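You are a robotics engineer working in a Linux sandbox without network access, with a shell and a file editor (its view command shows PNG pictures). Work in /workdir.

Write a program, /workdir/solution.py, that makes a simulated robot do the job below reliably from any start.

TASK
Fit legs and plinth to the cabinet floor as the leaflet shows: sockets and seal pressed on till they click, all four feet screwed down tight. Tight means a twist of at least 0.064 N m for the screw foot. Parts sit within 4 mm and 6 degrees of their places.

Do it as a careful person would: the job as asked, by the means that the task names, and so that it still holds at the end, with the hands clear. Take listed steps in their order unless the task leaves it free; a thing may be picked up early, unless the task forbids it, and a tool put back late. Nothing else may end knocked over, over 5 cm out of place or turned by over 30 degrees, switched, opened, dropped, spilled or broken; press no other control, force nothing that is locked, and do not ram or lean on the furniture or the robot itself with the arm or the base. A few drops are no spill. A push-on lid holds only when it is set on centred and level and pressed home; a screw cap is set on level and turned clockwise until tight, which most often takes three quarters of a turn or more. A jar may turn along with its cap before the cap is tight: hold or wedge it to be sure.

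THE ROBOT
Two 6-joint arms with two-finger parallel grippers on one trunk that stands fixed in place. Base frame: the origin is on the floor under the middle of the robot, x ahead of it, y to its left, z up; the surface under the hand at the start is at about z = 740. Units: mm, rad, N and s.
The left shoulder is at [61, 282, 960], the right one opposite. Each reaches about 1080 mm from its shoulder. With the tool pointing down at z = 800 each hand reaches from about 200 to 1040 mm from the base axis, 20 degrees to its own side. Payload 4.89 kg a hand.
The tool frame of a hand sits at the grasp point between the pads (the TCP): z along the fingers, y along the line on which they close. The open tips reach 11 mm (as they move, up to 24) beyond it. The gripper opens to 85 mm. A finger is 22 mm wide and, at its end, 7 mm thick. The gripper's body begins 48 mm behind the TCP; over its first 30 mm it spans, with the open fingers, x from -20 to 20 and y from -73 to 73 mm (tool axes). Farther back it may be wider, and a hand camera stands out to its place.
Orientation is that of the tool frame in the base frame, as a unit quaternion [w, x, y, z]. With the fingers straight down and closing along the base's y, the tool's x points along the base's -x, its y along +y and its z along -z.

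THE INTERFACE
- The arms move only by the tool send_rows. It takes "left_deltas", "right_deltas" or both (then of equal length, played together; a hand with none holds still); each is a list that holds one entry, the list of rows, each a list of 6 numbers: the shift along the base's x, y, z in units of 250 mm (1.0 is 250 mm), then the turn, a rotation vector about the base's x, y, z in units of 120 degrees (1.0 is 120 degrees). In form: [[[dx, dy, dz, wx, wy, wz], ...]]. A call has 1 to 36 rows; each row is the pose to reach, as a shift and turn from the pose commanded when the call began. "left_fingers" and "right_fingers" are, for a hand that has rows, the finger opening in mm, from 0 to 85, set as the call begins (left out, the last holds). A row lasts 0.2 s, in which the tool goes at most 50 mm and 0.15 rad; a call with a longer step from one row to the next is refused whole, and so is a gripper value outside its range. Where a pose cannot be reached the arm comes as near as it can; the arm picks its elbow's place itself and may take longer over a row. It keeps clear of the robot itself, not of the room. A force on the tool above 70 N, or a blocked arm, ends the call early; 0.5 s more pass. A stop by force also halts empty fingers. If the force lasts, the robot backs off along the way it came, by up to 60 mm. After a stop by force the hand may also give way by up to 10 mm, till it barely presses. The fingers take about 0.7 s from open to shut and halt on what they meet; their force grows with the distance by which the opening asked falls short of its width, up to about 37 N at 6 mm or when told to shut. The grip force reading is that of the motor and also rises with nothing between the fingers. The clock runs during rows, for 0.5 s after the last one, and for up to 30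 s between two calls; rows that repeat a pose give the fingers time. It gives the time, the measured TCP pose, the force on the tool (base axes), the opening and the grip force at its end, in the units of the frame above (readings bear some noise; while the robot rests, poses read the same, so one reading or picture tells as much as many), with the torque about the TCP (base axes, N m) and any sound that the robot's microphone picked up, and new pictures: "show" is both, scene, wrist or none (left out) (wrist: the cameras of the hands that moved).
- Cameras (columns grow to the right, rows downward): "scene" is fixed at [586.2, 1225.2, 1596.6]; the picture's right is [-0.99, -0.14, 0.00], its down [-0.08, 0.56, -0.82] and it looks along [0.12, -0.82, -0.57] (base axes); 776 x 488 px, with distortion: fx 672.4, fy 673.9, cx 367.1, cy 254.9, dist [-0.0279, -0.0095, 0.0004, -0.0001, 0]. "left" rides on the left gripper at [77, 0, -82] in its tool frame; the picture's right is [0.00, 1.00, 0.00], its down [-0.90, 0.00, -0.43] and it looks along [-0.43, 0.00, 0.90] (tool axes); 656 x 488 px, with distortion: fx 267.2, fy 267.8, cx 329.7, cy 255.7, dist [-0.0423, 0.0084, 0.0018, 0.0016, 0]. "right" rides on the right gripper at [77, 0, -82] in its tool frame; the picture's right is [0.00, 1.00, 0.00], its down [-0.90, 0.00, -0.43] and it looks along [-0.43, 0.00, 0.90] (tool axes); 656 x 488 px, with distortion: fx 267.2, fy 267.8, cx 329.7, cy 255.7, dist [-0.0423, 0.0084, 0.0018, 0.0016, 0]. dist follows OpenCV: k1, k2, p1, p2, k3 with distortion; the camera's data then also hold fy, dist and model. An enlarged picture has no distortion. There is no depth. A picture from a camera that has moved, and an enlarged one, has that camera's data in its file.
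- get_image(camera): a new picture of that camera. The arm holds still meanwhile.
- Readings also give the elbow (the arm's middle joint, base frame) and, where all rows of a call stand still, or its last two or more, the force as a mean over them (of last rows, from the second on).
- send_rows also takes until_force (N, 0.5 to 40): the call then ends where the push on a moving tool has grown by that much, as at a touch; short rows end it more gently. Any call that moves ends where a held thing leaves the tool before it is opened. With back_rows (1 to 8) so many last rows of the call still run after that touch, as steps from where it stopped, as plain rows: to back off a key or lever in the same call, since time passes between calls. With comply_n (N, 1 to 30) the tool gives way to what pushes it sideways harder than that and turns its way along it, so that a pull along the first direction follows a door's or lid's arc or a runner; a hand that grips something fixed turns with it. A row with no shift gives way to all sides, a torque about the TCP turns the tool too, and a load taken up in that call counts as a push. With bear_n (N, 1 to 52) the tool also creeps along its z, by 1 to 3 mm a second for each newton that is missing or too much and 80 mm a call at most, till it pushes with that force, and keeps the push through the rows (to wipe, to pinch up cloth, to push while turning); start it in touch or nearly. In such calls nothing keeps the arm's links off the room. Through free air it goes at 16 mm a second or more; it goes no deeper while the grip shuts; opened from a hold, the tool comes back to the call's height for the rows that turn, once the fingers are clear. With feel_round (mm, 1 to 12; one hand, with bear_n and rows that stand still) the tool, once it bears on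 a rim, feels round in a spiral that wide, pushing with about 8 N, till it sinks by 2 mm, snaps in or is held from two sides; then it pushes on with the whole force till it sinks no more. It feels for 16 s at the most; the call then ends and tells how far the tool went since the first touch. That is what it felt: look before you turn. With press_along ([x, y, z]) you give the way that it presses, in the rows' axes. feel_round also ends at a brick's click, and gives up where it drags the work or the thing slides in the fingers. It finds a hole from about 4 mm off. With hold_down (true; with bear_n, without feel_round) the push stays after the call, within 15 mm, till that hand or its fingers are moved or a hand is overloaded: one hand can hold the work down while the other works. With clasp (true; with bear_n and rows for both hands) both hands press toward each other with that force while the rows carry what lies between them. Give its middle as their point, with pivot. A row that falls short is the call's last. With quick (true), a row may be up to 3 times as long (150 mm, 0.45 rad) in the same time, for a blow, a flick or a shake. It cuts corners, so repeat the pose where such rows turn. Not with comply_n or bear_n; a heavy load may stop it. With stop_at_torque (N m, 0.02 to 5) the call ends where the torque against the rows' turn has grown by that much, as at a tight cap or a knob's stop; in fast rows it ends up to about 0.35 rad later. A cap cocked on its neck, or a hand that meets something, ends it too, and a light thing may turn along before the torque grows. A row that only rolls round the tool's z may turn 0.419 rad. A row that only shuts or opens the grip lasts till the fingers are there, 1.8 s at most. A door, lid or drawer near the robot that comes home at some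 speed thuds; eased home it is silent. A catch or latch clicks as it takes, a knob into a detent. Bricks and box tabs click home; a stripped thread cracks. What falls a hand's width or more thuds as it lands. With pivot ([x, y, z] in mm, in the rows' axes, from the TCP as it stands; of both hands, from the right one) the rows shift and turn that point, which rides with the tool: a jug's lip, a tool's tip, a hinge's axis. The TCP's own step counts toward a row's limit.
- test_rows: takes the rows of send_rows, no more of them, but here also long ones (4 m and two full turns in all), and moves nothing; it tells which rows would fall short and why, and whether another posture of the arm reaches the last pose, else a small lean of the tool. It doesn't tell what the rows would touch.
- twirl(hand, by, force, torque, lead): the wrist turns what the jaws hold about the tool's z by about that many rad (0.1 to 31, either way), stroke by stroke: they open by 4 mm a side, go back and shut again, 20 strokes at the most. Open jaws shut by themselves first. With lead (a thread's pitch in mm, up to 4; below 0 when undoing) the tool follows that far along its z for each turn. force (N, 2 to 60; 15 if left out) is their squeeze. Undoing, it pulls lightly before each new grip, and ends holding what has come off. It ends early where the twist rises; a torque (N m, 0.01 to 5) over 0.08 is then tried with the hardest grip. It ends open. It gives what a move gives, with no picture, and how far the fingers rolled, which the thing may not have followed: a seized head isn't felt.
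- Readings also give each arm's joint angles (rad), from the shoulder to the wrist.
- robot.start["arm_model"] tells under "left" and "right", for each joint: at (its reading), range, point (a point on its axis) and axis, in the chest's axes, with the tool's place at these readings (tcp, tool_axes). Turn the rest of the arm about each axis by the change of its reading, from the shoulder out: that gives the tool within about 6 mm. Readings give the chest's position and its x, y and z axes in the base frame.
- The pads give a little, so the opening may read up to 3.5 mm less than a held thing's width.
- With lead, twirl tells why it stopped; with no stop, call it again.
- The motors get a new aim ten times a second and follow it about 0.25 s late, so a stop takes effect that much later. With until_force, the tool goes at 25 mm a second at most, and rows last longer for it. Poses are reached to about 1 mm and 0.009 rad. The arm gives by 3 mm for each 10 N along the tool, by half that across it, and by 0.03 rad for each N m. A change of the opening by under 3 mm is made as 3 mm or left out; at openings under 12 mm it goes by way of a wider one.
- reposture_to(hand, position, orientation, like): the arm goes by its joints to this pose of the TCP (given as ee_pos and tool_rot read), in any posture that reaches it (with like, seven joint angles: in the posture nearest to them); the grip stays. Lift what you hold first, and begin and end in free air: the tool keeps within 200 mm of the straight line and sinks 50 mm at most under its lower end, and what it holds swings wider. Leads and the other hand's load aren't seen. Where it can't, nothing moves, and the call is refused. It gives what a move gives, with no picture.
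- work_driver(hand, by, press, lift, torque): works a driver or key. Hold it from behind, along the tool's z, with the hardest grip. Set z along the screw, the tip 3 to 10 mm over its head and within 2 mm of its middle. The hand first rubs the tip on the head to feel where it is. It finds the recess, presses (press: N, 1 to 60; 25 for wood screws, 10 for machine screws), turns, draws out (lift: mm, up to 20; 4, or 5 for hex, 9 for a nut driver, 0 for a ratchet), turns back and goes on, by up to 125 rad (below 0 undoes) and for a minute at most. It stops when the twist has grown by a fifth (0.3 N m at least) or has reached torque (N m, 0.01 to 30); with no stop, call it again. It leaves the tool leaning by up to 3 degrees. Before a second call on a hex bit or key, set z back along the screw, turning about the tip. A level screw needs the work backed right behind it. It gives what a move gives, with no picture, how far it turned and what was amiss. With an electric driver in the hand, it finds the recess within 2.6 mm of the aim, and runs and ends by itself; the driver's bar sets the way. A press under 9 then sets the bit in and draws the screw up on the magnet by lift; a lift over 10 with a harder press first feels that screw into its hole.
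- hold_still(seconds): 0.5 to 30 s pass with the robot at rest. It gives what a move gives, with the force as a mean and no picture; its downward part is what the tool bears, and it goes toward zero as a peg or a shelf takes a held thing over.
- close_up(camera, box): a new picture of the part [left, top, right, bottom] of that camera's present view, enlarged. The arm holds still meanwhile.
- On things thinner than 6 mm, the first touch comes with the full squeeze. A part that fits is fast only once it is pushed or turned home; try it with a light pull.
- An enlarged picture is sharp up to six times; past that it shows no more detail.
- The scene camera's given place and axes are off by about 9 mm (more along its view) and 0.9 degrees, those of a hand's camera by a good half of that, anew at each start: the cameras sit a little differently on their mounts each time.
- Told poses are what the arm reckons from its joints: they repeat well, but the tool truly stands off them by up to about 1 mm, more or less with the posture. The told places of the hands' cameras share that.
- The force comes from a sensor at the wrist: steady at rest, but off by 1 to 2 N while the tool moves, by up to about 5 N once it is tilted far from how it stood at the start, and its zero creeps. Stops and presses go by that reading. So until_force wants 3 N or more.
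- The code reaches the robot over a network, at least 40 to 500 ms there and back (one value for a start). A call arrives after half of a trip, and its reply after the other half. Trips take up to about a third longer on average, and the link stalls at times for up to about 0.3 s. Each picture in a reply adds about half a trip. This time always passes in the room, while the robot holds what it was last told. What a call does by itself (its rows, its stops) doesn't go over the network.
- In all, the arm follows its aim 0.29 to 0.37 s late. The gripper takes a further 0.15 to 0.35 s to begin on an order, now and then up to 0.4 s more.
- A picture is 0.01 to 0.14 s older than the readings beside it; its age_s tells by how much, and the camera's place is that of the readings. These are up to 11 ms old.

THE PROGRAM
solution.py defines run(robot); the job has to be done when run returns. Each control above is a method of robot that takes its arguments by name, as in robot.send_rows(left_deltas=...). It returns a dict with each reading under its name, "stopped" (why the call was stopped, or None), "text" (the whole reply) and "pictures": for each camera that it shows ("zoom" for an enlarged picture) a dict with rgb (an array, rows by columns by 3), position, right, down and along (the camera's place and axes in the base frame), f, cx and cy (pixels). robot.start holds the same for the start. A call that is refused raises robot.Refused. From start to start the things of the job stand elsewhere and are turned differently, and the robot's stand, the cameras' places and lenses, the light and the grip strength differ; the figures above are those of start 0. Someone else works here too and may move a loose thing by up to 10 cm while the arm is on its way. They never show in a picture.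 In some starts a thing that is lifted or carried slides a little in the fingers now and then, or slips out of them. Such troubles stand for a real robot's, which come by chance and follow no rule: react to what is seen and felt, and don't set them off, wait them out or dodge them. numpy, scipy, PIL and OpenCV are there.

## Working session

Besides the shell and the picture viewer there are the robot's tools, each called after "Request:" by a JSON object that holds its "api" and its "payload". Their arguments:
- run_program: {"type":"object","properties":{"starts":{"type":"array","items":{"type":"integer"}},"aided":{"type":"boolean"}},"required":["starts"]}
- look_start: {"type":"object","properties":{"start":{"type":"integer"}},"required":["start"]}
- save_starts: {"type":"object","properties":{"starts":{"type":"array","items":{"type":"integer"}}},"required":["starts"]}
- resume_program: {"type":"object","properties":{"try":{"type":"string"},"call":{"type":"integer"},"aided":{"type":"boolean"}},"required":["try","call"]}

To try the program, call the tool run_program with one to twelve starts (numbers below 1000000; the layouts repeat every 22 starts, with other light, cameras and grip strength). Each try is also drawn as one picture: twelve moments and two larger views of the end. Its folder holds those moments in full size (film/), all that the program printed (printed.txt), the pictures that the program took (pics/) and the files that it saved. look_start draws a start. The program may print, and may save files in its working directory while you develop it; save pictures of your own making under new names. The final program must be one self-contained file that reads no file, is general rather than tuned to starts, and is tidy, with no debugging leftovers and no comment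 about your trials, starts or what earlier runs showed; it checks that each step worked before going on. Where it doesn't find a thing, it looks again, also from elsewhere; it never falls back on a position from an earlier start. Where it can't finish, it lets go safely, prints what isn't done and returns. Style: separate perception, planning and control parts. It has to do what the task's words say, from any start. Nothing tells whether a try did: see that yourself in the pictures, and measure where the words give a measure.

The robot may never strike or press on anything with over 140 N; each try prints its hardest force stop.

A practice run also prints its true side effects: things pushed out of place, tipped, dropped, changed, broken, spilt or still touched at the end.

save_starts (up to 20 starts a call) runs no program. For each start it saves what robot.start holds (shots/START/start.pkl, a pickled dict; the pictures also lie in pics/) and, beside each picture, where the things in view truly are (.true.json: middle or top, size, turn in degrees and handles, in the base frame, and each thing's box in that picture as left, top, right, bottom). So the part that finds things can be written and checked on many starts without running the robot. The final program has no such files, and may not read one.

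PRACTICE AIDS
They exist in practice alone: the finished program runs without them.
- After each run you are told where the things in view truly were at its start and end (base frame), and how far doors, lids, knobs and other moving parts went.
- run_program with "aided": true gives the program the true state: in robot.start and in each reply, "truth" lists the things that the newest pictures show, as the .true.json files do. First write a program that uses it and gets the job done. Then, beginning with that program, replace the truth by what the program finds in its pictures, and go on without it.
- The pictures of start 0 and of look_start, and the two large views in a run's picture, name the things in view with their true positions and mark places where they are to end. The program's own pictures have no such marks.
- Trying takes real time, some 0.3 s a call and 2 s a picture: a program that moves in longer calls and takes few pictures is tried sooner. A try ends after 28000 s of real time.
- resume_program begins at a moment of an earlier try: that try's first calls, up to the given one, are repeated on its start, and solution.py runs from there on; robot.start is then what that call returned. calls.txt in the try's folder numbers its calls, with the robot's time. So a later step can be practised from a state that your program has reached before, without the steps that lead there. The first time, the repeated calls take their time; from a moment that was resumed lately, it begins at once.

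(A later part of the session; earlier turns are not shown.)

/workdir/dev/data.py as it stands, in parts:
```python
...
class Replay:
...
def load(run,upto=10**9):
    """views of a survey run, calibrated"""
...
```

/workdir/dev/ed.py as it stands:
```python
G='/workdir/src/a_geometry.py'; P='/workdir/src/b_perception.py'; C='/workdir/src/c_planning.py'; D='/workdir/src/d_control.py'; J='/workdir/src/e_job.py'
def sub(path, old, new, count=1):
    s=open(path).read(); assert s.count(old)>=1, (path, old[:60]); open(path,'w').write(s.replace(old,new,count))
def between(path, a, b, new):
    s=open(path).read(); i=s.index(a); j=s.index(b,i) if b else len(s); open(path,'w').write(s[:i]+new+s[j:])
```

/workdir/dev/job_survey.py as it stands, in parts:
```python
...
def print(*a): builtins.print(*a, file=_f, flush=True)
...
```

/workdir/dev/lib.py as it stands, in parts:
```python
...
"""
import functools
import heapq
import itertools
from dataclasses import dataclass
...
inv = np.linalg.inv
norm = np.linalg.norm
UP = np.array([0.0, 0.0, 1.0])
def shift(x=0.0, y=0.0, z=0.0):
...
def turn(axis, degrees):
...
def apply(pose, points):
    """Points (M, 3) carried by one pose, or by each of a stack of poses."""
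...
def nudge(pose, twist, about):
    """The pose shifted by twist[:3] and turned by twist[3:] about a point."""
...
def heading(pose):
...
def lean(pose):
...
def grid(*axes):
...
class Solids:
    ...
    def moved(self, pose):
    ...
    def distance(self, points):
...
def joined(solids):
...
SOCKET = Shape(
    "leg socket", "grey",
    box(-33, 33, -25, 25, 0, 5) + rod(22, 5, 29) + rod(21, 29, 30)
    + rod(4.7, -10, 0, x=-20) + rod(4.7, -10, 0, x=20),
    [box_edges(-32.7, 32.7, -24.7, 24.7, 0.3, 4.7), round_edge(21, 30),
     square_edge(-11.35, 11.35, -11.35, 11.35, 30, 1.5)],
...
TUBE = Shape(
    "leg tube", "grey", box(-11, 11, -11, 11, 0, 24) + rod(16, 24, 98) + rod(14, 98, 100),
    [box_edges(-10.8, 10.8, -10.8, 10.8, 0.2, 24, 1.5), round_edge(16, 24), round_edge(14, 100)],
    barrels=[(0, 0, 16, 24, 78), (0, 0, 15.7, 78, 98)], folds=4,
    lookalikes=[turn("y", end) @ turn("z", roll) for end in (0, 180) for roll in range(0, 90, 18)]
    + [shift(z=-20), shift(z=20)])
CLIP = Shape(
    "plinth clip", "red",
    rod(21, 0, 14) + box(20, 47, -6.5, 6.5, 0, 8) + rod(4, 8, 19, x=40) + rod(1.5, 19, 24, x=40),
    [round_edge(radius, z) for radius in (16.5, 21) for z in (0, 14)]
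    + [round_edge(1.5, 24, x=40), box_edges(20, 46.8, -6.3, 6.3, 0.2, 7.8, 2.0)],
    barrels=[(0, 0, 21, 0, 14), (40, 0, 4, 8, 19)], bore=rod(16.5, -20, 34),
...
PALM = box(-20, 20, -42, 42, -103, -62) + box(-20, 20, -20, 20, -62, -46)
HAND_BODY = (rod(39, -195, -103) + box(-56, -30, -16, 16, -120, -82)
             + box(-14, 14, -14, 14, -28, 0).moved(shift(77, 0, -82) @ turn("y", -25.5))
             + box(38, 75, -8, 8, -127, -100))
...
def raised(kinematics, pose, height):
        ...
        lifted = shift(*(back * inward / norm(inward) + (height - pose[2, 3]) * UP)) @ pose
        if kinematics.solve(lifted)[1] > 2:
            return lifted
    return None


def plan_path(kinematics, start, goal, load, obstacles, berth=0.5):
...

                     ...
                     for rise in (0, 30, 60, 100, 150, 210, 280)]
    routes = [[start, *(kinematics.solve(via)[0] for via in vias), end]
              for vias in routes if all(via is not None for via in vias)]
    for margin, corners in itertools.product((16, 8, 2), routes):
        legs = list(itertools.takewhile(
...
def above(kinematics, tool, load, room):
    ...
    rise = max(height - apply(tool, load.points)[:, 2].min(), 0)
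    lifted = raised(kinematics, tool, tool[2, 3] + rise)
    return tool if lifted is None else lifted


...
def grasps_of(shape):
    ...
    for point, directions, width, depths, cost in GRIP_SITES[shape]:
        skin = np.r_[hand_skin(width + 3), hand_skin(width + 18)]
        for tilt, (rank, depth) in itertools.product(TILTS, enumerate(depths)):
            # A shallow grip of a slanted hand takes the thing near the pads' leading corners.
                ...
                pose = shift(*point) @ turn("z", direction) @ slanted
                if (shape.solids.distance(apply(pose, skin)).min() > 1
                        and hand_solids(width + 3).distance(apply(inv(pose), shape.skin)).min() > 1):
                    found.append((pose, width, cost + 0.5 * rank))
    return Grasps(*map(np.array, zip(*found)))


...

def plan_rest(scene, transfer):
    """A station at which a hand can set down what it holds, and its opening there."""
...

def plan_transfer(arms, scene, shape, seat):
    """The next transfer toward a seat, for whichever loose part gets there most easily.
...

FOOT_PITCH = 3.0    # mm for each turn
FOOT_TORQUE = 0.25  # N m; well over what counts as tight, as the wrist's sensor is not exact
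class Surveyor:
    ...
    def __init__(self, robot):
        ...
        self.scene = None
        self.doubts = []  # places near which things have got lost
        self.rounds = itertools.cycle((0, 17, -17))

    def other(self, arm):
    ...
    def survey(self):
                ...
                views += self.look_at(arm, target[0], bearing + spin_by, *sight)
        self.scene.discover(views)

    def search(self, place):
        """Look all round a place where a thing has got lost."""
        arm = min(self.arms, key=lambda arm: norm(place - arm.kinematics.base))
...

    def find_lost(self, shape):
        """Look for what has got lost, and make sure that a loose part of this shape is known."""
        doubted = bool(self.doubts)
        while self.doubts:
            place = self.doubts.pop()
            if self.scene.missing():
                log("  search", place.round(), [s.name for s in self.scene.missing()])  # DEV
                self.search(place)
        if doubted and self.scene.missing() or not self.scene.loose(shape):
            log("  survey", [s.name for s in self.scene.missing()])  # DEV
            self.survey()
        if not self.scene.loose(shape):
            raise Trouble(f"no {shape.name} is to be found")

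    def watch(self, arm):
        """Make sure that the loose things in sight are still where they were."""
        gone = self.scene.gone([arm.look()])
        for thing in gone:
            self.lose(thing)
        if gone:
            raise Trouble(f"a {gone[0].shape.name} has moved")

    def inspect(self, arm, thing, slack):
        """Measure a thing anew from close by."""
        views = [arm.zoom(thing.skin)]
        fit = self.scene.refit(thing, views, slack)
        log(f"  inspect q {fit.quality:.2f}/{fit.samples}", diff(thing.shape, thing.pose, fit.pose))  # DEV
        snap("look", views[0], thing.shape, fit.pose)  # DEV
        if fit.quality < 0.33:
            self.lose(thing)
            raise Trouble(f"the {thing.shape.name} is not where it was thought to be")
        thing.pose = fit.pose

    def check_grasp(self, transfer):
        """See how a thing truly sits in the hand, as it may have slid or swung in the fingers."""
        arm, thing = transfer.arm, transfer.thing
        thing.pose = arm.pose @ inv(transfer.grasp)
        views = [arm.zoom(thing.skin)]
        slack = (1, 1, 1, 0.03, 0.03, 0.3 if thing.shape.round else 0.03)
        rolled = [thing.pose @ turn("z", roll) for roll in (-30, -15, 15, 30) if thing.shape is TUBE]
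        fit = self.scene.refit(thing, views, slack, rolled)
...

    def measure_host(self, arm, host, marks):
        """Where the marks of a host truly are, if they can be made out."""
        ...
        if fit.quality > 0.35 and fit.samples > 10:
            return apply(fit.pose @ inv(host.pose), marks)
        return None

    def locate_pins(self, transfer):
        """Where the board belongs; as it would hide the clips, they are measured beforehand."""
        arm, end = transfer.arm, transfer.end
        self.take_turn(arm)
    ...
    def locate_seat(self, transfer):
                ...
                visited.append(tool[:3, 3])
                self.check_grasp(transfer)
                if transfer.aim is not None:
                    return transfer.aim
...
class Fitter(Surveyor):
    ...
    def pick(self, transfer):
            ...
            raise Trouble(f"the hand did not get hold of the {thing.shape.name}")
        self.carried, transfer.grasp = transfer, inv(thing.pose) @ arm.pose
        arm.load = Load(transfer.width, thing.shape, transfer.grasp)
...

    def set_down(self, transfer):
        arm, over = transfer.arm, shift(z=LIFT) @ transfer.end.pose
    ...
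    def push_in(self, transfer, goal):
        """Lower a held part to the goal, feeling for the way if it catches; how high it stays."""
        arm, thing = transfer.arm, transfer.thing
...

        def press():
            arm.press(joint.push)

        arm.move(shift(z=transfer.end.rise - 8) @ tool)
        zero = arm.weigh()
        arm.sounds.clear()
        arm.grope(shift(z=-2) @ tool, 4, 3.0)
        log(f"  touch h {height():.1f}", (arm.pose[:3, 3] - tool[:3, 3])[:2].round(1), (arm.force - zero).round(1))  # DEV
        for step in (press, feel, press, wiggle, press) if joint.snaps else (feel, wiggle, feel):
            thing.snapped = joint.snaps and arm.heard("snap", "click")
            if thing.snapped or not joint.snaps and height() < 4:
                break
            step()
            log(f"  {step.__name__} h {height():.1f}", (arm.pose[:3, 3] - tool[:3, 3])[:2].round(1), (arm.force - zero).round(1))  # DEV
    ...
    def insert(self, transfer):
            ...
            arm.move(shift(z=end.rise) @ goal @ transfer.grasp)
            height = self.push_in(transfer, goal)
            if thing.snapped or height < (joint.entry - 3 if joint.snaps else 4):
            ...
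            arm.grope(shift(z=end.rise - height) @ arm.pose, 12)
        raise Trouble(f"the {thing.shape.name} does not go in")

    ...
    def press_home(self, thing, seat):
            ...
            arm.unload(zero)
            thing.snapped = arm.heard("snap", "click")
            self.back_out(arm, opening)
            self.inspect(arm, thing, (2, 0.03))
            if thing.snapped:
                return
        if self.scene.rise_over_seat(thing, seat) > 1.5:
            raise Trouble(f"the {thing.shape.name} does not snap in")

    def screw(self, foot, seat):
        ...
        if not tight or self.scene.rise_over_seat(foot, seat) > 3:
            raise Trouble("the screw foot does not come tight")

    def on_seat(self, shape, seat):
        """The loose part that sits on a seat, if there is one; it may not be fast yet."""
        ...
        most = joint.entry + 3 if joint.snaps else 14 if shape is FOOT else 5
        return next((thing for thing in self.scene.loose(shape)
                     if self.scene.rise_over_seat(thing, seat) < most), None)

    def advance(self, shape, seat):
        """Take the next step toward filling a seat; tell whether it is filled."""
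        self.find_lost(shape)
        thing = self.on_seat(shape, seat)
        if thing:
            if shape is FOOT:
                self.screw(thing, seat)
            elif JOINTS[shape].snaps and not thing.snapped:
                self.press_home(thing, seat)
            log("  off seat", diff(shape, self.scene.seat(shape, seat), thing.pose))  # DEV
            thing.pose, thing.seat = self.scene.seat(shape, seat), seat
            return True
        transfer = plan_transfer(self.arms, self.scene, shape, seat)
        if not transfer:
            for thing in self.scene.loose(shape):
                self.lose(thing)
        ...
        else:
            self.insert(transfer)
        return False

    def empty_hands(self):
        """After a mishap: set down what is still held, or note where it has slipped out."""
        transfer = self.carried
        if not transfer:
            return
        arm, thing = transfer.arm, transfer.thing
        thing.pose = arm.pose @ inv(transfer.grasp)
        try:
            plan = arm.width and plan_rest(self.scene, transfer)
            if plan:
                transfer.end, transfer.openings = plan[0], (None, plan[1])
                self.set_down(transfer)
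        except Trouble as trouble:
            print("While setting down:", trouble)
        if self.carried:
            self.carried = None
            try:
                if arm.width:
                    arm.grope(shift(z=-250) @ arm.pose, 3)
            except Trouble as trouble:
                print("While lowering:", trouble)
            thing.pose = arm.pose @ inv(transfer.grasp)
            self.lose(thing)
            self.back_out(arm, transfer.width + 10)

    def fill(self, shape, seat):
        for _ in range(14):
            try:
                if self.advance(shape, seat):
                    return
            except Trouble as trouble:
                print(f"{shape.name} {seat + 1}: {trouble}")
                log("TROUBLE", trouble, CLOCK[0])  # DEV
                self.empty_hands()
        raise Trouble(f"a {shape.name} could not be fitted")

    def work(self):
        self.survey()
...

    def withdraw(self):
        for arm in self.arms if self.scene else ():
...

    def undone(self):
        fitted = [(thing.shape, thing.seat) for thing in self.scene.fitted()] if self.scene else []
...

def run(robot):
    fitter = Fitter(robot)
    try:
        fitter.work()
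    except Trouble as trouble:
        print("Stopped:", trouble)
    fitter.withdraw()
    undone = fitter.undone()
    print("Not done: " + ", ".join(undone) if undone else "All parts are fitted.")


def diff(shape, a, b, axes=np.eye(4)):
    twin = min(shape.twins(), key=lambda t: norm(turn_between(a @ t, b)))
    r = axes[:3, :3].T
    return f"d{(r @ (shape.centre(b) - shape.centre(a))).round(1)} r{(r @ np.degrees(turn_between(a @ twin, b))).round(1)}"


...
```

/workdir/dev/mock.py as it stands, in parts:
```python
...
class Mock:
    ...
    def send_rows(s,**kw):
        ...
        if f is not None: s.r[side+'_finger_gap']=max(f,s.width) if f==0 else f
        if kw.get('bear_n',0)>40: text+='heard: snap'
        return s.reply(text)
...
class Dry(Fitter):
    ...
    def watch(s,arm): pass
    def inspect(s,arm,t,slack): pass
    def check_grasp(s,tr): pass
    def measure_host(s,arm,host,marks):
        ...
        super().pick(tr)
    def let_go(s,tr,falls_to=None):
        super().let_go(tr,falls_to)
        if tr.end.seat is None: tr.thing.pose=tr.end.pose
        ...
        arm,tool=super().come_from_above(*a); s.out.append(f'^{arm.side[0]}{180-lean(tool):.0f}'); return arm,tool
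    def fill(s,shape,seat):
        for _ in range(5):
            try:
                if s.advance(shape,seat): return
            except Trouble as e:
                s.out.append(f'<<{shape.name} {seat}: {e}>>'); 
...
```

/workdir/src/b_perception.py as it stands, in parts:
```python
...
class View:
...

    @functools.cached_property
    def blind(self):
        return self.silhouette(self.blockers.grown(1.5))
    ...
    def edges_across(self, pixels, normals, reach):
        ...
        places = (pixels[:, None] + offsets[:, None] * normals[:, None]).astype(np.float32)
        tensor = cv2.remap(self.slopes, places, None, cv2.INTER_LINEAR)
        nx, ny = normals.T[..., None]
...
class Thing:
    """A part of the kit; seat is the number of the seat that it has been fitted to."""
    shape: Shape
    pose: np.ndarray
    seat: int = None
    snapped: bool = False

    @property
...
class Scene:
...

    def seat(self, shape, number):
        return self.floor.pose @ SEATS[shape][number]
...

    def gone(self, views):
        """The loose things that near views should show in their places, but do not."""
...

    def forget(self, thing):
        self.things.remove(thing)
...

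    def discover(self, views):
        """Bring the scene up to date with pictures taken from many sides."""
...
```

```bash
cd /workdir/dev && python3 - <<'E'
from ed import *
# --- perception
sub(P,'''    @functools.cached_property
    def slopes(self):''','''    @functools.lru_cache(maxsize=10)
    def slopes(self):''')
sub(P,'cv2.remap(self.slopes, places','cv2.remap(self.slopes(), places')
sub(P,'''    def seat(self, shape, number):''','''    def vacant(self):
        """The seats that are still to be filled, in the leaflet's order."""
        filled = [(thing.shape, thing.seat) for thing in self.fitted()]
        return [(shape, number) for shape, seats in SEATS.items() for number in range(len(seats))
                if (shape, number) not in filled]

    def seat(self, shape, number):''')
between(P,'    def gone(self, views):','    def forget(self','''    def gone(self, things, views):
        """Those of the things that near views should show in their places, but do not."""
        gone = []
        for thing in things:
            near = [view for view in best_views(views, thing.centre)
                    if norm(view.eye - thing.centre) < 440]
            fit = self.refit(thing, near, (1.5, 0.03),
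                             reaches=[(3, 1.5) if thing.seat is None else (6, 3, 1.5)])
            doubted = any(norm(thing.centre - place) < 4 for place in self.missed)
            if fit.samples > 60 and fit.quality < 0.45: log("   watch", thing.shape.name, thing.seat, thing.centre.round(), f"{fit.quality:.2f}/{fit.samples}")  # DEV
            if fit.samples > 60 and fit.quality < 0.25 and not doubted:
                gone.append(thing)
        return gone

''')
between(P,'    def discover(self, views):',None,'''    def follow_floor(self, views):
        """The tray lies loose; if it has been shifted, the floor and its parts have gone along."""
        floor, views = self.floor, best_views(views, self.floor.centre, 4)
        slack, reaches = (30, 30, 0.05, 1e-4, 1e-4, 0.1), [(16, 8, 4, 2)]
        fit = self.refit(floor, views, slack, reaches=reaches)
        log(f"  floor q {fit.quality:.2f}/{fit.samples}", diff(FLOOR, floor.pose, fit.pose))  # DEV
        if fit.quality < 0.5:
            around = [shift(x, y) @ floor.pose for x, y in grid(*[np.arange(-100, 101, 25)] * 2)]
            fit = self.refit(floor, views, slack, around, reaches)
            log(f"  floor q {fit.quality:.2f}/{fit.samples}", diff(FLOOR, floor.pose, fit.pose))  # DEV
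        if fit.quality > 0.5 and norm(floor.skin - apply(fit.pose, FLOOR.skin), axis=1).max() > 5:
            move = fit.pose @ inv(floor.pose)
            for thing in [floor] + self.fitted():
                thing.pose = move @ thing.pose

    def discover(self, views):
        """Bring the scene up to date with pictures taken from many sides."""
        self.follow_floor(views)
        floor = self.floor.pose
        for view in views:
            view.tray = tray_colour(view, floor)
        views = [view for view in views if view.tray is not None]
        if not self.leaflet:
            pose = find_leaflet(views, floor)
            self.leaflet = None if pose is None else Thing(LEAFLET, pose)
        for thing in self.gone([thing for thing in self.things if not thing.fast], views):
            self.forget(thing)
        known = joined(thing.solids for thing in [self.leaflet, *self.things] if thing)
        self.things += find_things(self.missing(), views, floor, self.REGION, known)
''')
sub(P,'''    """A part of the kit; seat is the number of the seat that it has been fitted to."""
    shape: Shape
    pose: np.ndarray
    seat: int = None
    snapped: bool = False
''','''    """A part of the kit, or another thing in the room."""
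    shape: Shape
    pose: np.ndarray
    seat: int = None      # the number of the seat that it has been fitted to
    fast: bool = False    # it has snapped in or is screwed down
    jammed: bool = False  # it sits on a seat, but does not go home
''')
# --- planning
sub(C,'''                if (shape.solids.distance(apply(pose, skin)).min() > 1
                        and hand_solids(width + 3).distance(apply(inv(pose), shape.skin)).min() > 1):
                    found.append((pose, width, cost + 0.5 * rank))
''','''                if (shape.solids.distance(apply(pose, skin)).min() > 1
                        and hand.distance(apply(inv(pose), shape.skin)).min() > 1):
                    blinding = ramp(shape.solids.distance(apply(pose, LENS[None]))[0], 42, 18)
                    found.append((pose, width, cost + 0.5 * rank + 6 * blinding))
''')
sub(C,'''        skin = np.r_[hand_skin(width + 3), hand_skin(width + 18)]
''','''        hand, skin = hand_solids(width + 3), np.r_[hand_skin(width + 3), hand_skin(width + 18)]
''')
sub(G,'''HAND_BODY = (''','''LENS = np.array([77.0, 0.0, -82.0])
HAND_BODY = (''')
sub(G,'moved(shift(77, 0, -82) @ turn("y", -25.5))','moved(shift(*LENS) @ turn("y", -25.5))')
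between(C,'def plan_rest(scene, transfer):','def plan_transfer(','''def plan_rests(scene, transfer):
    """Stations at which a hand can set down what it holds, best first."""
    held = Grasps(transfer.grasp[None], np.array([transfer.width]), np.zeros(1))
    thing, obstacles = transfer.thing, scene.obstacles(transfer.thing)
    rests = [Station([transfer.arm], thing.shape, pose, obstacles, grasps=held)
             for pose in resting_places(scene, thing)]
    offers = [(rest.costs[0, 0] + rest.surcharge(0, 0), rest) for rest in rests
              if rest.costs[0, 0] < np.inf]
    return [rest for cost, rest in sorted(offers, key=lambda offer: offer[0]) if cost < np.inf]


''')
sub(C,'itertools.product((16, 8, 2), routes)','itertools.product((26, 16, 8, 2), routes)')
# --- job
sub(J,'''        self.doubts = []  # places near which things have got lost
''','''        self.doubts = []    # places near which things have got lost
        self.stale = False  # whether the whole scene is in doubt
''')
sub(J,'''        self.scene.discover(views)

    def search(''','''        self.scene.discover(views)
        self.stale = False

    def search(''')
between(J,'    def find_lost(self, shape):','    def measure_host(','''    def find_lost(self, shape):
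        """Look for what has got lost, and make sure that a loose part of this shape is known."""
        doubted = bool(self.doubts)
        while self.doubts:
            place = self.doubts.pop()
            if self.scene.missing() and not self.stale:
                log("  search", place.round(), [s.name for s in self.scene.missing()])  # DEV
                self.search(place)
        if self.stale or doubted and self.scene.missing() or not self.scene.loose(shape):
            log("  survey", [s.name for s in self.scene.missing()])  # DEV
            self.survey()
        if not self.scene.loose(shape):
            raise Trouble(f"no {shape.name} is to be found")

    def watch(self, arm):
        """Make sure that the loose things in sight are still where they were."""
        gone = self.scene.gone([thing for thing in self.scene.loose() if not thing.fast],
                               [arm.look()])
        for thing in gone:
            self.lose(thing)
        if gone:
            raise Trouble(f"a {gone[0].shape.name} has moved")

    def inspect(self, arm, thing, slack, guesses=()):
        """Measure a thing anew from close by."""
        views = [arm.zoom(thing.skin)]
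        fit = self.scene.refit(thing, views, slack, guesses)
        log(f"  inspect q {fit.quality:.2f}/{fit.samples}", diff(thing.shape, thing.pose, fit.pose))  # DEV
        snap("look", views[0], thing.shape, fit.pose)  # DEV
        if fit.quality < 0.33:
            self.lose(thing)
            raise Trouble(f"the {thing.shape.name} is not where it was thought to be")
        thing.pose = fit.pose

    def check_grasp(self, transfer):
        """See how a thing truly sits in the hand; returns how far it has slid in the fingers."""
        arm, thing, shape = transfer.arm, transfer.thing, transfer.thing.shape
        thing.pose = arm.pose @ inv(transfer.grasp)
        pads = (arm.pose @ (0, 0, finger_reach(transfer.width) - 10, 1))[:3]
        drops = range(0, 40 if shape in (TUBE, BOARD) else 20, 8)
        slack = (1, 1, 1, 0.03, 0.03, 0.3 if shape.round else 0.03)

        def slide(pose):
            return norm(apply(pose @ inv(thing.pose), pads[None]) - pads)

        guesses = [shift(z=-drop) @ thing.pose for drop in drops[1:]]
        guesses += [thing.pose @ turn("z", roll) for roll in (-30, -15, 15, 30) if shape is TUBE]
        views = [arm.zoom(thing.skin)]
        fit = self.scene.refit(thing, views, slack, guesses)
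        if fit.quality < 0.62 or slide(fit.pose) > 8:
            guesses = [nudge(thing.pose, np.r_[-drop * UP, swing * arm.pose[:3, 1]], pads)
                       for drop in drops for swing in np.radians(range(-28, 29, 7))]
            log(f"  first q {fit.quality:.2f}/{fit.samples}", diff(thing.shape, thing.pose, fit.pose, arm.pose))  # DEV
            fit = self.scene.refit(thing, [arm.look()], (3, 0.1), guesses + [fit.pose])
            log(f"  slid? q {fit.quality:.2f}/{fit.samples}", diff(thing.shape, thing.pose, fit.pose, arm.pose))  # DEV
            views = [arm.zoom(apply(fit.pose, shape.skin))]
            fit = self.scene.refit(thing, views, slack, [fit.pose])
        log(f"  in hand q {fit.quality:.2f}/{fit.samples}", diff(thing.shape, thing.pose, fit.pose, arm.pose))  # DEV
        snap("hand", views[0], thing.shape, fit.pose)  # DEV
        if fit.quality < 0.33:
            return np.inf if fit.samples > 50 else 0.0
        slid = slide(fit.pose)
        thing.pose, transfer.grasp = fit.pose, inv(fit.pose) @ arm.pose
        arm.load = Load(transfer.width, shape, transfer.grasp)
        return slid

''')
sub(J,'''            return apply(fit.pose @ inv(host.pose), marks)
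        return None
''','''            return apply(fit.pose @ inv(host.pose), marks)
        if fit.quality < 0.2 and fit.samples > 15:
            self.stale = True
            raise Trouble(f"the {host.shape.name} is not where it was thought to be")
        return None
''')
sub(J,'''                self.check_grasp(transfer)
                if transfer.aim''','''                if self.check_grasp(transfer) == np.inf:
                    raise Trouble(f"the {thing.shape.name} has swung round in the fingers")
                if transfer.aim''')
between(J,'        self.carried, transfer.grasp = transfer, inv(thing.pose) @ arm.pose','    def set_down(','''        self.carried, transfer.grasp, thing.jammed = transfer, inv(thing.pose) @ arm.pose, False
        arm.load = Load(transfer.width, thing.shape, transfer.grasp)
        lifted = arm.grope(shift(z=transfer.lift) @ arm.pose, 14)
        log("  lifted", arm.gap, arm.force)  # DEV
        if not lifted or self.check_grasp(transfer) > 9:
            self.abandon(transfer)
            raise Trouble(f"the {thing.shape.name} did not come up with the hand")

    def let_go(self, transfer, rests=()):
        """Open the hand, draw it back and see where the thing has come to rest."""
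        arm, thing = transfer.arm, transfer.thing
        thing.pose = rests[0] if rests else arm.pose @ inv(transfer.grasp)
        self.carried = None
        self.back_out(arm, transfer.openings[1])
        if not thing.fast:
            self.inspect(arm, thing, (2, 0.05), rests[1:])

    def abandon(self, transfer):
        """Lower what may be left in a hand till it touches, let go, and have it searched for."""
        arm, thing, self.carried = transfer.arm, transfer.thing, None
        with contextlib.suppress(Trouble):
            if arm.width:
                arm.grope(shift(z=-250) @ arm.pose, 4)
        thing.pose = arm.pose @ inv(transfer.grasp)
        self.lose(thing)
        self.back_out(arm, transfer.width + 10)

''')
sub(G,'import functools\n','import contextlib\nimport functools\n')
sub(G,'import heapq\n','')
sub(J,'''        def press():
            arm.press(joint.push)
''','''        def press():
            for force in np.linspace(16, joint.push, 5):
                if not done():
                    arm.press(force, [arm.pose] * 6)
                    log(f"    {force:.0f} N h {height():.1f}", (arm.force - zero).round(1))  # DEV

        def done():
            thing.fast = joint.snaps and arm.heard(*SNAPS)
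            return thing.fast or height() < (-3 if joint.snaps else 4)
''')
sub(J,'''            thing.snapped = joint.snaps and arm.heard("snap", "click")
            if thing.snapped or not joint.snaps and height() < 4:
                break
''','''            if done():
                break
''')
sub(J,'''        thing.snapped = joint.snaps and arm.heard("snap", "click")
        return height()
''','''        return done() or joint.snaps and height() < joint.entry - 3
''')
sub(J,'''feeling for the way if it catches; how high it stays."""''','''feeling for the way; tell whether it has gone in."""''')
between(J,'            height = self.push_in(transfer, goal)','        raise Trouble(f"the {thing.shape.name} does not go in")','''            if self.push_in(transfer, goal):
                seat = shift(z=self.scene.seat(thing.shape, end.seat)[2, 3] - goal[2, 3]) @ goal
                rises = (0, 4, 8, 12) if joint.snaps else (0,) if thing.shape is CLIP else ()
                return self.let_go(transfer, [shift(z=rise) @ seat for rise in rises])
            arm.grope(shift(z=stops[1, 2, 3] + 8 - arm.pose[2, 3]) @ arm.pose, 12)
''')
sub(J,'''            thing.snapped = arm.heard("snap", "click")
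            self.back_out(arm, opening)
            self.inspect(arm, thing, (2, 0.03))
            if thing.snapped:
                return
        if self.scene.rise_over_seat(thing, seat) > 1.5:
            raise''','''            thing.fast = arm.heard(*SNAPS)
            self.back_out(arm, opening)
            if thing.fast:
                return
            self.inspect(arm, thing, (2, 0.03))
        thing.jammed = self.scene.rise_over_seat(thing, seat) > 2.5
        if thing.jammed:
            raise''')
sub(J,'''            raise Trouble("the screw foot does not come tight")
''','''            raise Trouble("the screw foot does not come tight")
        foot.fast = True
''')
sub(J,'''        return next((thing for thing in self.scene.loose(shape)
                     if self.scene.rise_over_seat(thing, seat) < most), None)
''','''        return next((thing for thing in self.scene.loose(shape) if thing.fast
                     or not thing.jammed and self.scene.rise_over_seat(thing, seat) < most), None)
''')
sub(J,'and not thing.snapped:','and not thing.fast:')
sub(J,'''FOOT_PITCH =''','''SNAPS = ("snap", "click")
FOOT_PITCH =''')
between(J,'    def empty_hands(self):','    def withdraw(self):','''    def empty_hands(self):
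        """After a mishap: set down what is still held, or note where it has slipped out."""
        transfer = self.carried
        for attempt in range(3):
            if not self.carried or not transfer.arm.width:
                break
            arm = transfer.arm
            with contextlib.suppress(Trouble):
                arm.grope(raised(arm.kinematics, arm.pose, arm.pose[2, 3] + 30), 10)
                self.check_grasp(transfer)
                obstacles = self.obstacles(arm, transfer.thing)
                rests = (rest for rest in plan_rests(self.scene, transfer)[attempt:]
                         if arm.way_to(shift(z=LIFT) @ rest.tools[0], obstacles))
                for rest in itertools.islice(rests, 1):
                    transfer.end, transfer.openings = rest, (None, rest.crowding(0)[1])
                    self.set_down(transfer)
        if self.carried:
            self.abandon(transfer)

    def work(self):
        """Fill the seats in their order, and put up with a number of mishaps at each."""
        self.survey()
        steps = collections.Counter()
        while self.scene.vacant():
            shape, seat = self.scene.vacant()[0]
            steps[shape, seat] += 1
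            if steps[shape, seat] > 14:
                raise Trouble(f"a {shape.name} could not be fitted")
            try:
                self.advance(shape, seat)
            except Trouble as trouble:
                print(f"{shape.name} {seat + 1}: {trouble}")
                log("TROUBLE", trouble, CLOCK[0])  # DEV
                steps[shape, seat] += 1
                self.empty_hands()

''')
sub(G,'import contextlib\n','import collections\nimport contextlib\n')
between(J,'    def advance(self, shape, seat):','        transfer = plan_transfer(','''    def advance(self, shape, seat):
        """Take the next step toward filling a seat."""
        self.find_lost(shape)
        if self.scene.vacant()[0] != (shape, seat):
            return
        thing = self.on_seat(shape, seat)
        if thing:
            if shape is FOOT:
                self.screw(thing, seat)
            elif JOINTS[shape].snaps and not thing.fast:
                self.press_home(thing, seat)
            log("  off seat", diff(shape, self.scene.seat(shape, seat), thing.pose))  # DEV
            thing.pose, thing.seat = self.scene.seat(shape, seat), seat
            return
''')
sub(J,'''            self.insert(transfer)
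        return False
''','''            self.insert(transfer)
''')
between(J,'    def undone(self):',None,'''
def run(robot):
    fitter = Fitter(robot)
    try:
        fitter.work()
    except Trouble as trouble:
        print("Stopped:", trouble)
    fitter.withdraw()
    if not fitter.scene:
        print("Not done: no part is fitted.")
    elif fitter.scene.vacant():
        print("Not done:", ", ".join(f"{shape.name} {seat + 1}"
                                     for shape, seat in fitter.scene.vacant()))
    else:
        print("All parts are fitted.")
''')
E
grep -n "snapped\|heapq" ../src/*; cat test_plan.py | head -30
```

```text
../src/b_perception.py:531:    fast: bool = False    # it has snapped in or is screwed down
../src/e_job.py:385:        """Press a part that has not snapped in yet, with the finger tips on its top."""
import sys; sys.path.insert(0,'/workdir/dev')
from data import *
lib.LOG[0]=False
def scene_of(run):
    f=run+'/scene.pkl'; names={s.name:s for s in SEATS}
    if not os.path.exists(f):
        views,floor,truth,R=load(run); sc=Scene(floor); sc.discover([v for v in views if not v.zoomed])
        pickle.dump((floor,sc.leaflet.pose,[(t.shape.name,t.pose) for t in sc.things]),open(f,'wb'))
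    floor,L,ts=pickle.load(open(f,'rb')); sc=Scene(floor); sc.leaflet=Thing(LEAFLET,L); sc.things=[Thing(names[n],p) for n,p in ts]
    return sc
if __name__=='__main__':
  for run in sys.argv[1:]:
    sc=scene_of(run); R=Replay(run); arms=[Arm(R,s) for s in('left','right')]; out=[]; t0=time.time()
    for shape,seats in SEATS.items():
        out.append('|')
        for k in range(len(seats)):
            for n in range(4):
                if not sc.loose(shape): out.append('NONE'); break
                tr=plan_transfer(arms,sc,sc.loose(shape),k)
                if tr is None: out.append('FAIL'); t=sc.loose(shape)[0]; t.pose=sc.seat(shape,k); t.seat=k; break
                out.append(f"{tr.arm.side[0]}{180-lean(tr.grasp):.0f}"+(f"x{tr.grasp[0,3]:.0f}" if shape.radius>100 else '')+f":{tr.cost:.0f}"+('' if tr.end.seat is not None else f'>{lean(tr.end.pose):.0f}'))
                tr.thing.pose=tr.end.pose; tr.thing.seat=tr.end.seat
                if tr.end.seat is not None: tr.thing.pose=sc.seat(shape,k); break
    print(run[-7:],sc.floor.pose[:2,3].round(),'%.0fs'%(time.time()-t0),sc.missing(),' '.join(out),flush=True)
```

```bash
cd /workdir/dev && python3 - <<'E'
from ed import *
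sub(C,'''        if kinematics.solve(lifted)[1] > 2:
            return lifted
    return None
''','''        if kinematics.solve(lifted)[1] > 2:
            return lifted
    return pose
''')
sub(C,'''    routes = [[start, *(kinematics.solve(via)[0] for via in vias), end]
              for vias in routes if all(via is not None for via in vias)]
''','''    routes = [[start, *(kinematics.solve(via)[0] for via in vias), end] for vias in routes]
''')
sub(C,'''    lifted = raised(kinematics, tool, tool[2, 3] + rise)
    return tool if lifted is None else lifted
''','''    return raised(kinematics, tool, tool[2, 3] + rise)
''')
sub(P,'''    def discover(self, views):''','''    def find_seated(self, views):
        """A part that is nowhere else to be found may sit on the seat that is next in turn."""
        for shape, number in self.vacant()[:1]:
            thing = Thing(shape, self.seat(shape, number))
            if shape in self.missing() and all(norm(thing.centre - other.centre) > 20
                                               for other in self.loose(shape)):
                fit = self.refit(thing, best_views(views, thing.centre), (2, 0.03),
                                 [shift(z=rise) @ thing.pose for rise in (5, 10, 15)])
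                log(f"  seated? {shape.name} q {fit.quality:.2f}/{fit.samples}", diff(shape, thing.pose, fit.pose))  # DEV
                if fit.quality > 0.5:
                    self.things.append(Thing(shape, fit.pose))

    def discover(self, views):''')
sub(P,'''self.REGION, known)
''','''self.REGION, known)
        self.find_seated(views)
''')
s=open('mock.py').read()
s=s.replace("def check_grasp(s,tr): pass","def check_grasp(s,tr): return 0")
s=s.replace("def inspect(s,arm,t,slack): pass","def inspect(s,*a): pass")
s=s.replace("def let_go(s,tr,falls_to=None):\n        super().let_go(tr,falls_to)","def let_go(s,tr,rests=()):\n        super().let_go(tr,rests)")
s=s.replace("    def fill(s,shape,seat):\n","    def work(s):\n        for shape,seat in s.scene.vacant(): s.fill(shape,seat)\n    def fill(s,shape,seat):\n")
s=s.replace("if s.advance(shape,seat): return","s.advance(shape,seat)\n                if (shape,seat) not in s.scene.vacant(): return")
s=s.replace("if kw.get('bear_n',0)>40","if kw.get('bear_n',0)>30")
open('mock.py','w').write(s)
E
cd .. && python3 dev/build.py && export OMP_NUM_THREADS=1 && (python3 dev/mock.py runs/013_start2[2-7] > /tmp/m1.txt 2>&1 & python3 dev/mock.py runs/013_start2[89] runs/013_start3* > /tmp/m2.txt 2>&1; wait; cat /tmp/m1.txt /tmp/m2.txt)
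```

```text
2355 lines
start22 [795. -31.] cpu 19s sim 908s [] cr0:0 cl0:0 cr0:0 cl0:0 tl20:1 tl10:0 tl60:6 tl75:8 cr10:4 cr10:8 fr0:0 ^r0 fr10:0 ^l0 fr0:0 ^r0 fr0:0 ^l0 v85 v85 or20x-22:2 sr30x4:2 v92 ^r9
start23 [795.  69.] cpu 23s sim 967s [] cl0:0 cl0:0 cl0:0 cl0:0 tr10:0 tl0:0 tl0:0 tl75:9 cl10:4 cr40:10>0 cl0:4 fr0:0 ^r0 fl0:0 ^l0 fr0:0 ^r0 fr10:0 ^l0 v88 v85 or20x-42:8 sl30x44:4 v91 ^l6
start24 [795. 169.] cpu 20s sim 1030s [] cl0:0 cl0:0 cl0:0 cl0:0 tl0:0 tl0:0 tl75:9 v64 tl105:14>90 tl60:6 cl0:3 cr50:12>0 cl0:3 fl0:0 ^l0 fl0:0 ^l0 fr0:0 ^l0 fl20:1 ^l0 or10x1:6>0 v85 v85 ol0x-0:1 sl20x1:2 v80 ^l0
start25 [795.  70.] cpu 30s sim 1067s [] cl0:0 cl0:0 cl0:0 cl20:2 tl10:0 tl0:0 tl10:0 tl105:12>90 tl40:5 cl10:4 cr30:10>0 cl0:3 fr0:0 ^r0 fl0:0 ^l0 fr0:0 ^r0 fr105:8>74 fl20:2 ^l0 v85 v88 or20x-42:8 sl30x44:4 v93 ^l6
start26 [795. -29.] cpu 14s sim 965s [] cr0:0 cl0:0 cl0:0 cl0:0 tl20:1 tl0:0 tl0:0 tl105:13>90 tl50:5 cr0:4 cl0:4 fr0:0 ^r0 fr10:0 ^l0 fr0:0 ^r0 fr0:0 ^l0 v85 v85 or20x-22:2 sr30x4:2 v90 ^r9
start27 [795. -29.] cpu 19s sim 1023s [] cr0:0 cl0:0 cl0:0 cl10:1 tl20:3 tl40:4 tl105:13>90 tl50:5 tl105:15>90 tl50:5 cr0:4 cl0:4 fr0:0 ^r0 fl10:0 ^l0 fr0:0 ^r0 fr0:0 ^l0 v85 v85 or20x-22:2 sr30x4:3 v84 ^r9
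start28 [845. 170.] cpu 34s sim 1041s [] cl0:0 cl0:0 cl0:0 cl10:1 tl10:0 tl0:0 tl0:0 tl0:0 cl10:4 cr20:11>0 cl0:4 fl10:0 ^l1 fl0:0 ^l0 fl0:0 ^l0 fl10:0 ^l0 ol40x-24:11>0 v85 v85 ol40x4:2 sr20x22:17>0 sl40x-31:8 v67 ^l9
start29 [795.  70.] cpu 17s sim 1021s [] cl0:0 cl0:0 cl0:0 cl0:0 tl10:0 tl0:0 tl60:6 tl120:13>90 tl40:5 cl10:4 cr60:14>0 cl0:3 fr0:0 ^r0 fl0:0 ^l0 fr0:0 ^r0 fr10:0 ^l0 v85 v88 or20x-42:8 sl30x24:4 v94 ^l6
start30 [794.  70.] cpu 24s sim 1076s [] cl0:0 cl0:0 cl0:0 cl0:0 tl10:0 tl30:4 tl105:13>90 tl60:6 tl120:14>90 tl60:6 cl10:4 cr60:14>0 cl0:3 fr0:0 ^r0 fl0:0 ^l0 fr0:0 ^r0 fr0:0 ^l0 v85 v88 or20x-22:7 sl30x24:4 v94 ^l6
start31 [846. -30.] cpu 10s sim 913s [] cr20:2 cl0:0 cl0:0 cl0:0 tl30:1 tl20:1 tl20:3 tl75:8 cr20:4 cl10:4 fr10:0 ^r0 fr20:1 ^l1 fr0:0 ^r0 fr0:0 ^l0 v85 v88 or40x-24:7 sr50x73:11 v92 ^r20
start35 [795. -30.] cpu 11s sim 916s [] cr10:1 cl0:0 cl0:0 cl10:1 tr0:0 tl0:0 tl0:0 tl60:6 cr0:3 cl20:5 fr0:0 ^r0 fr10:0 ^l0 fr0:0 ^r0 fr0:0 ^l0 v85 v85 or20x-22:2 sr30x4:2 v91 ^r9
start36 [795.  69.] cpu 40s sim 1014s [] cr0:0 cl0:0 cl0:0 cl30:4 tl10:0 tl0:0 tl0:0 tl50:5 cl10:4 cr0:10>0 cl0:3 fr0:0 ^r0 fl0:0 ^l0 fl0:0 ^r0 fr90:7>74 fl10:1 ^l0 v88 v85 or20x-42:8 sl30x44:4 v92 ^l6
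```

```bash
cd /workdir && cat > /tmp/t9.py <<'E'
import sys; sys.path.insert(0,'/workdir/dev')
from test_plan import *
g=grasps_of(BOARD); lens=(g.poses@np.r_[LENS,1])[:,:3]; d=BOARD.solids.distance(lens)
for run in sys.argv[1:]:
    sc=scene_of(run); R=Replay(run); arms=[Arm(R,s) for s in('left','right')]
    for sh in (SOCKET,TUBE,CLIP,FOOT):
        for k,t in enumerate(sc.loose(sh)): t.pose=sc.seat(sh,k); t.seat=k
    t=sc.loose(BOARD)[0]; st=start_station(arms,sc,t); ends=seat_stations(arms,sc,BOARD,0,sc.obstacles())
    b=transfer_bounds(st,ends); print(run,t.centre.round(),heading(t.pose).round())
    n=0
    for i in np.argsort(b,axis=None)[:200]:
        w,a,k=np.unravel_index(i,b.shape)
        if b[w,a,k]==np.inf: break
        c=b[w,a,k]+st.surcharge(a,k)+ends[w].surcharge(a,k)
        if c<np.inf:
            print('  ',w,arms[a].side,f'tilt {180-lean(g.poses[k]):.0f} x {g.poses[k][0,3]:.0f} lens {lens[k].round()} d {d[k]:.0f} cost {c:.1f}'); n+=1
            if n>7: break
E
python3 /tmp/t9.py runs/013_start23 runs/013_start30 runs/013_start31 runs/013_start22
```

```text
runs/013_start23 [ 796. -335.  813.] -0.0
   1 right tilt 20 x -42 lens [-143.    0.  152.] d 37 cost 7.7
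   0 right tilt 30 x -63 lens [-171.    0.  133.] d 27 cost 10.4
   0 right tilt 40 x -44 lens [-156.    0.  113.] d 6 cost 10.4
   0 right tilt 30 x -43 lens [-151.    0.  133.] d 18 cost 10.1
   1 right tilt 30 x -23 lens [-131.    0.  133.] d 18 cost 10.5
   1 right tilt 30 x -3 lens [-111.    0.  133.] d 18 cost 10.8
   1 right tilt 30 x -43 lens [-151.    0.  133.] d 18 cost 12.5
   1 right tilt 30 x 17 lens [-91.   0. 133.] d 18 cost 12.4
runs/013_start30 [ 824. -373.  808.] 165.0
   1 right tilt 20 x -22 lens [ 22.  -0. 204.] d 89 cost 7.4
runs/013_start31 [ 845. -433.  814.] -0.0
   1 right tilt 40 x -24 lens [-18.  -0. 212.] d 97 cost 6.6
   1 right tilt 40 x -4 lens [  2.  -0. 212.] d 97 cost 6.8
   1 right tilt 30 x -23 lens [  3.  -0. 210.] d 95 cost 7.4
   1 right tilt 40 x 16 lens [ 22.  -0. 212.] d 97 cost 8.0
   1 right tilt 30 x -43 lens [-17.  -0. 210.] d 95 cost 8.7
   1 right tilt 30 x -23 lens [-131.    0.  133.] d 18 cost 12.3
   1 right tilt 30 x -43 lens [-151.    0.  133.] d 18 cost 13.6
runs/013_start22 [ 795. -435.  814.] 0.0
   0 right tilt 20 x -22 lens [ 22.  -0. 204.] d 89 cost 2.1
   0 right tilt 30 x -3 lens [ 23.  -0. 210.] d 95 cost 2.1
   0 right tilt 20 x -2 lens [ 42.  -0. 204.] d 89 cost 2.2
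   0 right tilt 20 x -22 lens [-123.    0.  152.] d 37 cost 2.4
   0 right tilt 20 x -2 lens [-103.    0.  152.] d 37 cost 2.5
   0 right tilt 30 x -23 lens [  3.  -0. 210.] d 95 cost 2.6
   0 right tilt 30 x 17 lens [ 43.  -0. 210.] d 95 cost 2.6
   0 right tilt 40 x -4 lens [  2.  -0. 212.] d 97 cost 2.8
```

```bash
cd /workdir && export OMP_NUM_THREADS=1 && (python3 dev/test_find.py runs/013_start2[2-7] > /tmp/m1.txt 2>&1 & python3 dev/test_find.py runs/013_start2[89] runs/013_start3* > /tmp/m2.txt 2>&1; wait; cat /tmp/m1.txt /tmp/m2.txt); python3 - <<'E'
import pickle
for s in (44,48,47,49,53):
    L=pickle.load(open(f'/workdir/runs/016_start{s}/log.pkl','rb')); clock=0; out=[]; cur=[]
    for n,(nm,k,r) in enumerate(L):
        clock=r.get('clock',clock)
        if nm=='get_image': cur.append((n,clock))
        if nm in('close_up','twirl'):
            if len(cur)>3: out.append((cur[0],cur[-1],len(cur)))
            cur=[]
    if len(cur)>3: out.append((cur[0],cur[-1],len(cur)))
    print(s,out)
E
```

```text
013_start22 25s 16 []
013_start23 27s 16 ['leg tube e8']
013_start24 29s 16 []
013_start25 32s 16 []
013_start26 39s 16 []
013_start27 28s 16 []
013_start28 36s 16 []
013_start29 24s 16 []
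013_start30 28s 16 []
013_start31 30s 16 []
013_start35 25s 16 []
013_start36 45s 16 []
44 [((3, 7.1), (54, 118.7), 25), ((593, 1596.7), (961, 2229.3), 173)]
48 [((3, 6.6), (54, 118.6), 25), ((424, 864.9), (435, 883.2), 6), ((637, 1618.7), (678, 1690.7), 20), ((726, 1774.5), (766, 1853.1), 20), ((800, 1908.2), (840, 1986.6), 20), ((874, 2041.5), (914, 2116.5), 20), ((947, 2170.2), (987, 2246.3), 20), ((1020, 2300.3), (1060, 2375.6), 20), ((1093, 2429.3), (1133, 2503.8), 20), ((1167, 2559.1), (1207, 2637.9), 20), ((1241, 2692.5), (1281, 2768.1), 20), ((1314, 2822.0), (1354, 2896.2), 20), ((1388, 2951.4), (1428, 3028.7), 20), ((1462, 3083.6), (1502, 3157.8), 20), ((1535, 3211.6), (1575, 3286.4), 20)]
47 [((3, 6.5), (53, 116.5), 25), ((313, 673.1), (324, 692.1), 6)]
49 [((3, 6.0), (54, 115.1), 25), ((304, 635.0), (315, 653.8), 6)]
53 [((3, 7.2), (54, 121.1), 25), ((161, 322.3), (192, 372.3), 15), ((629, 1613.6), (997, 2219.2), 173)]
```

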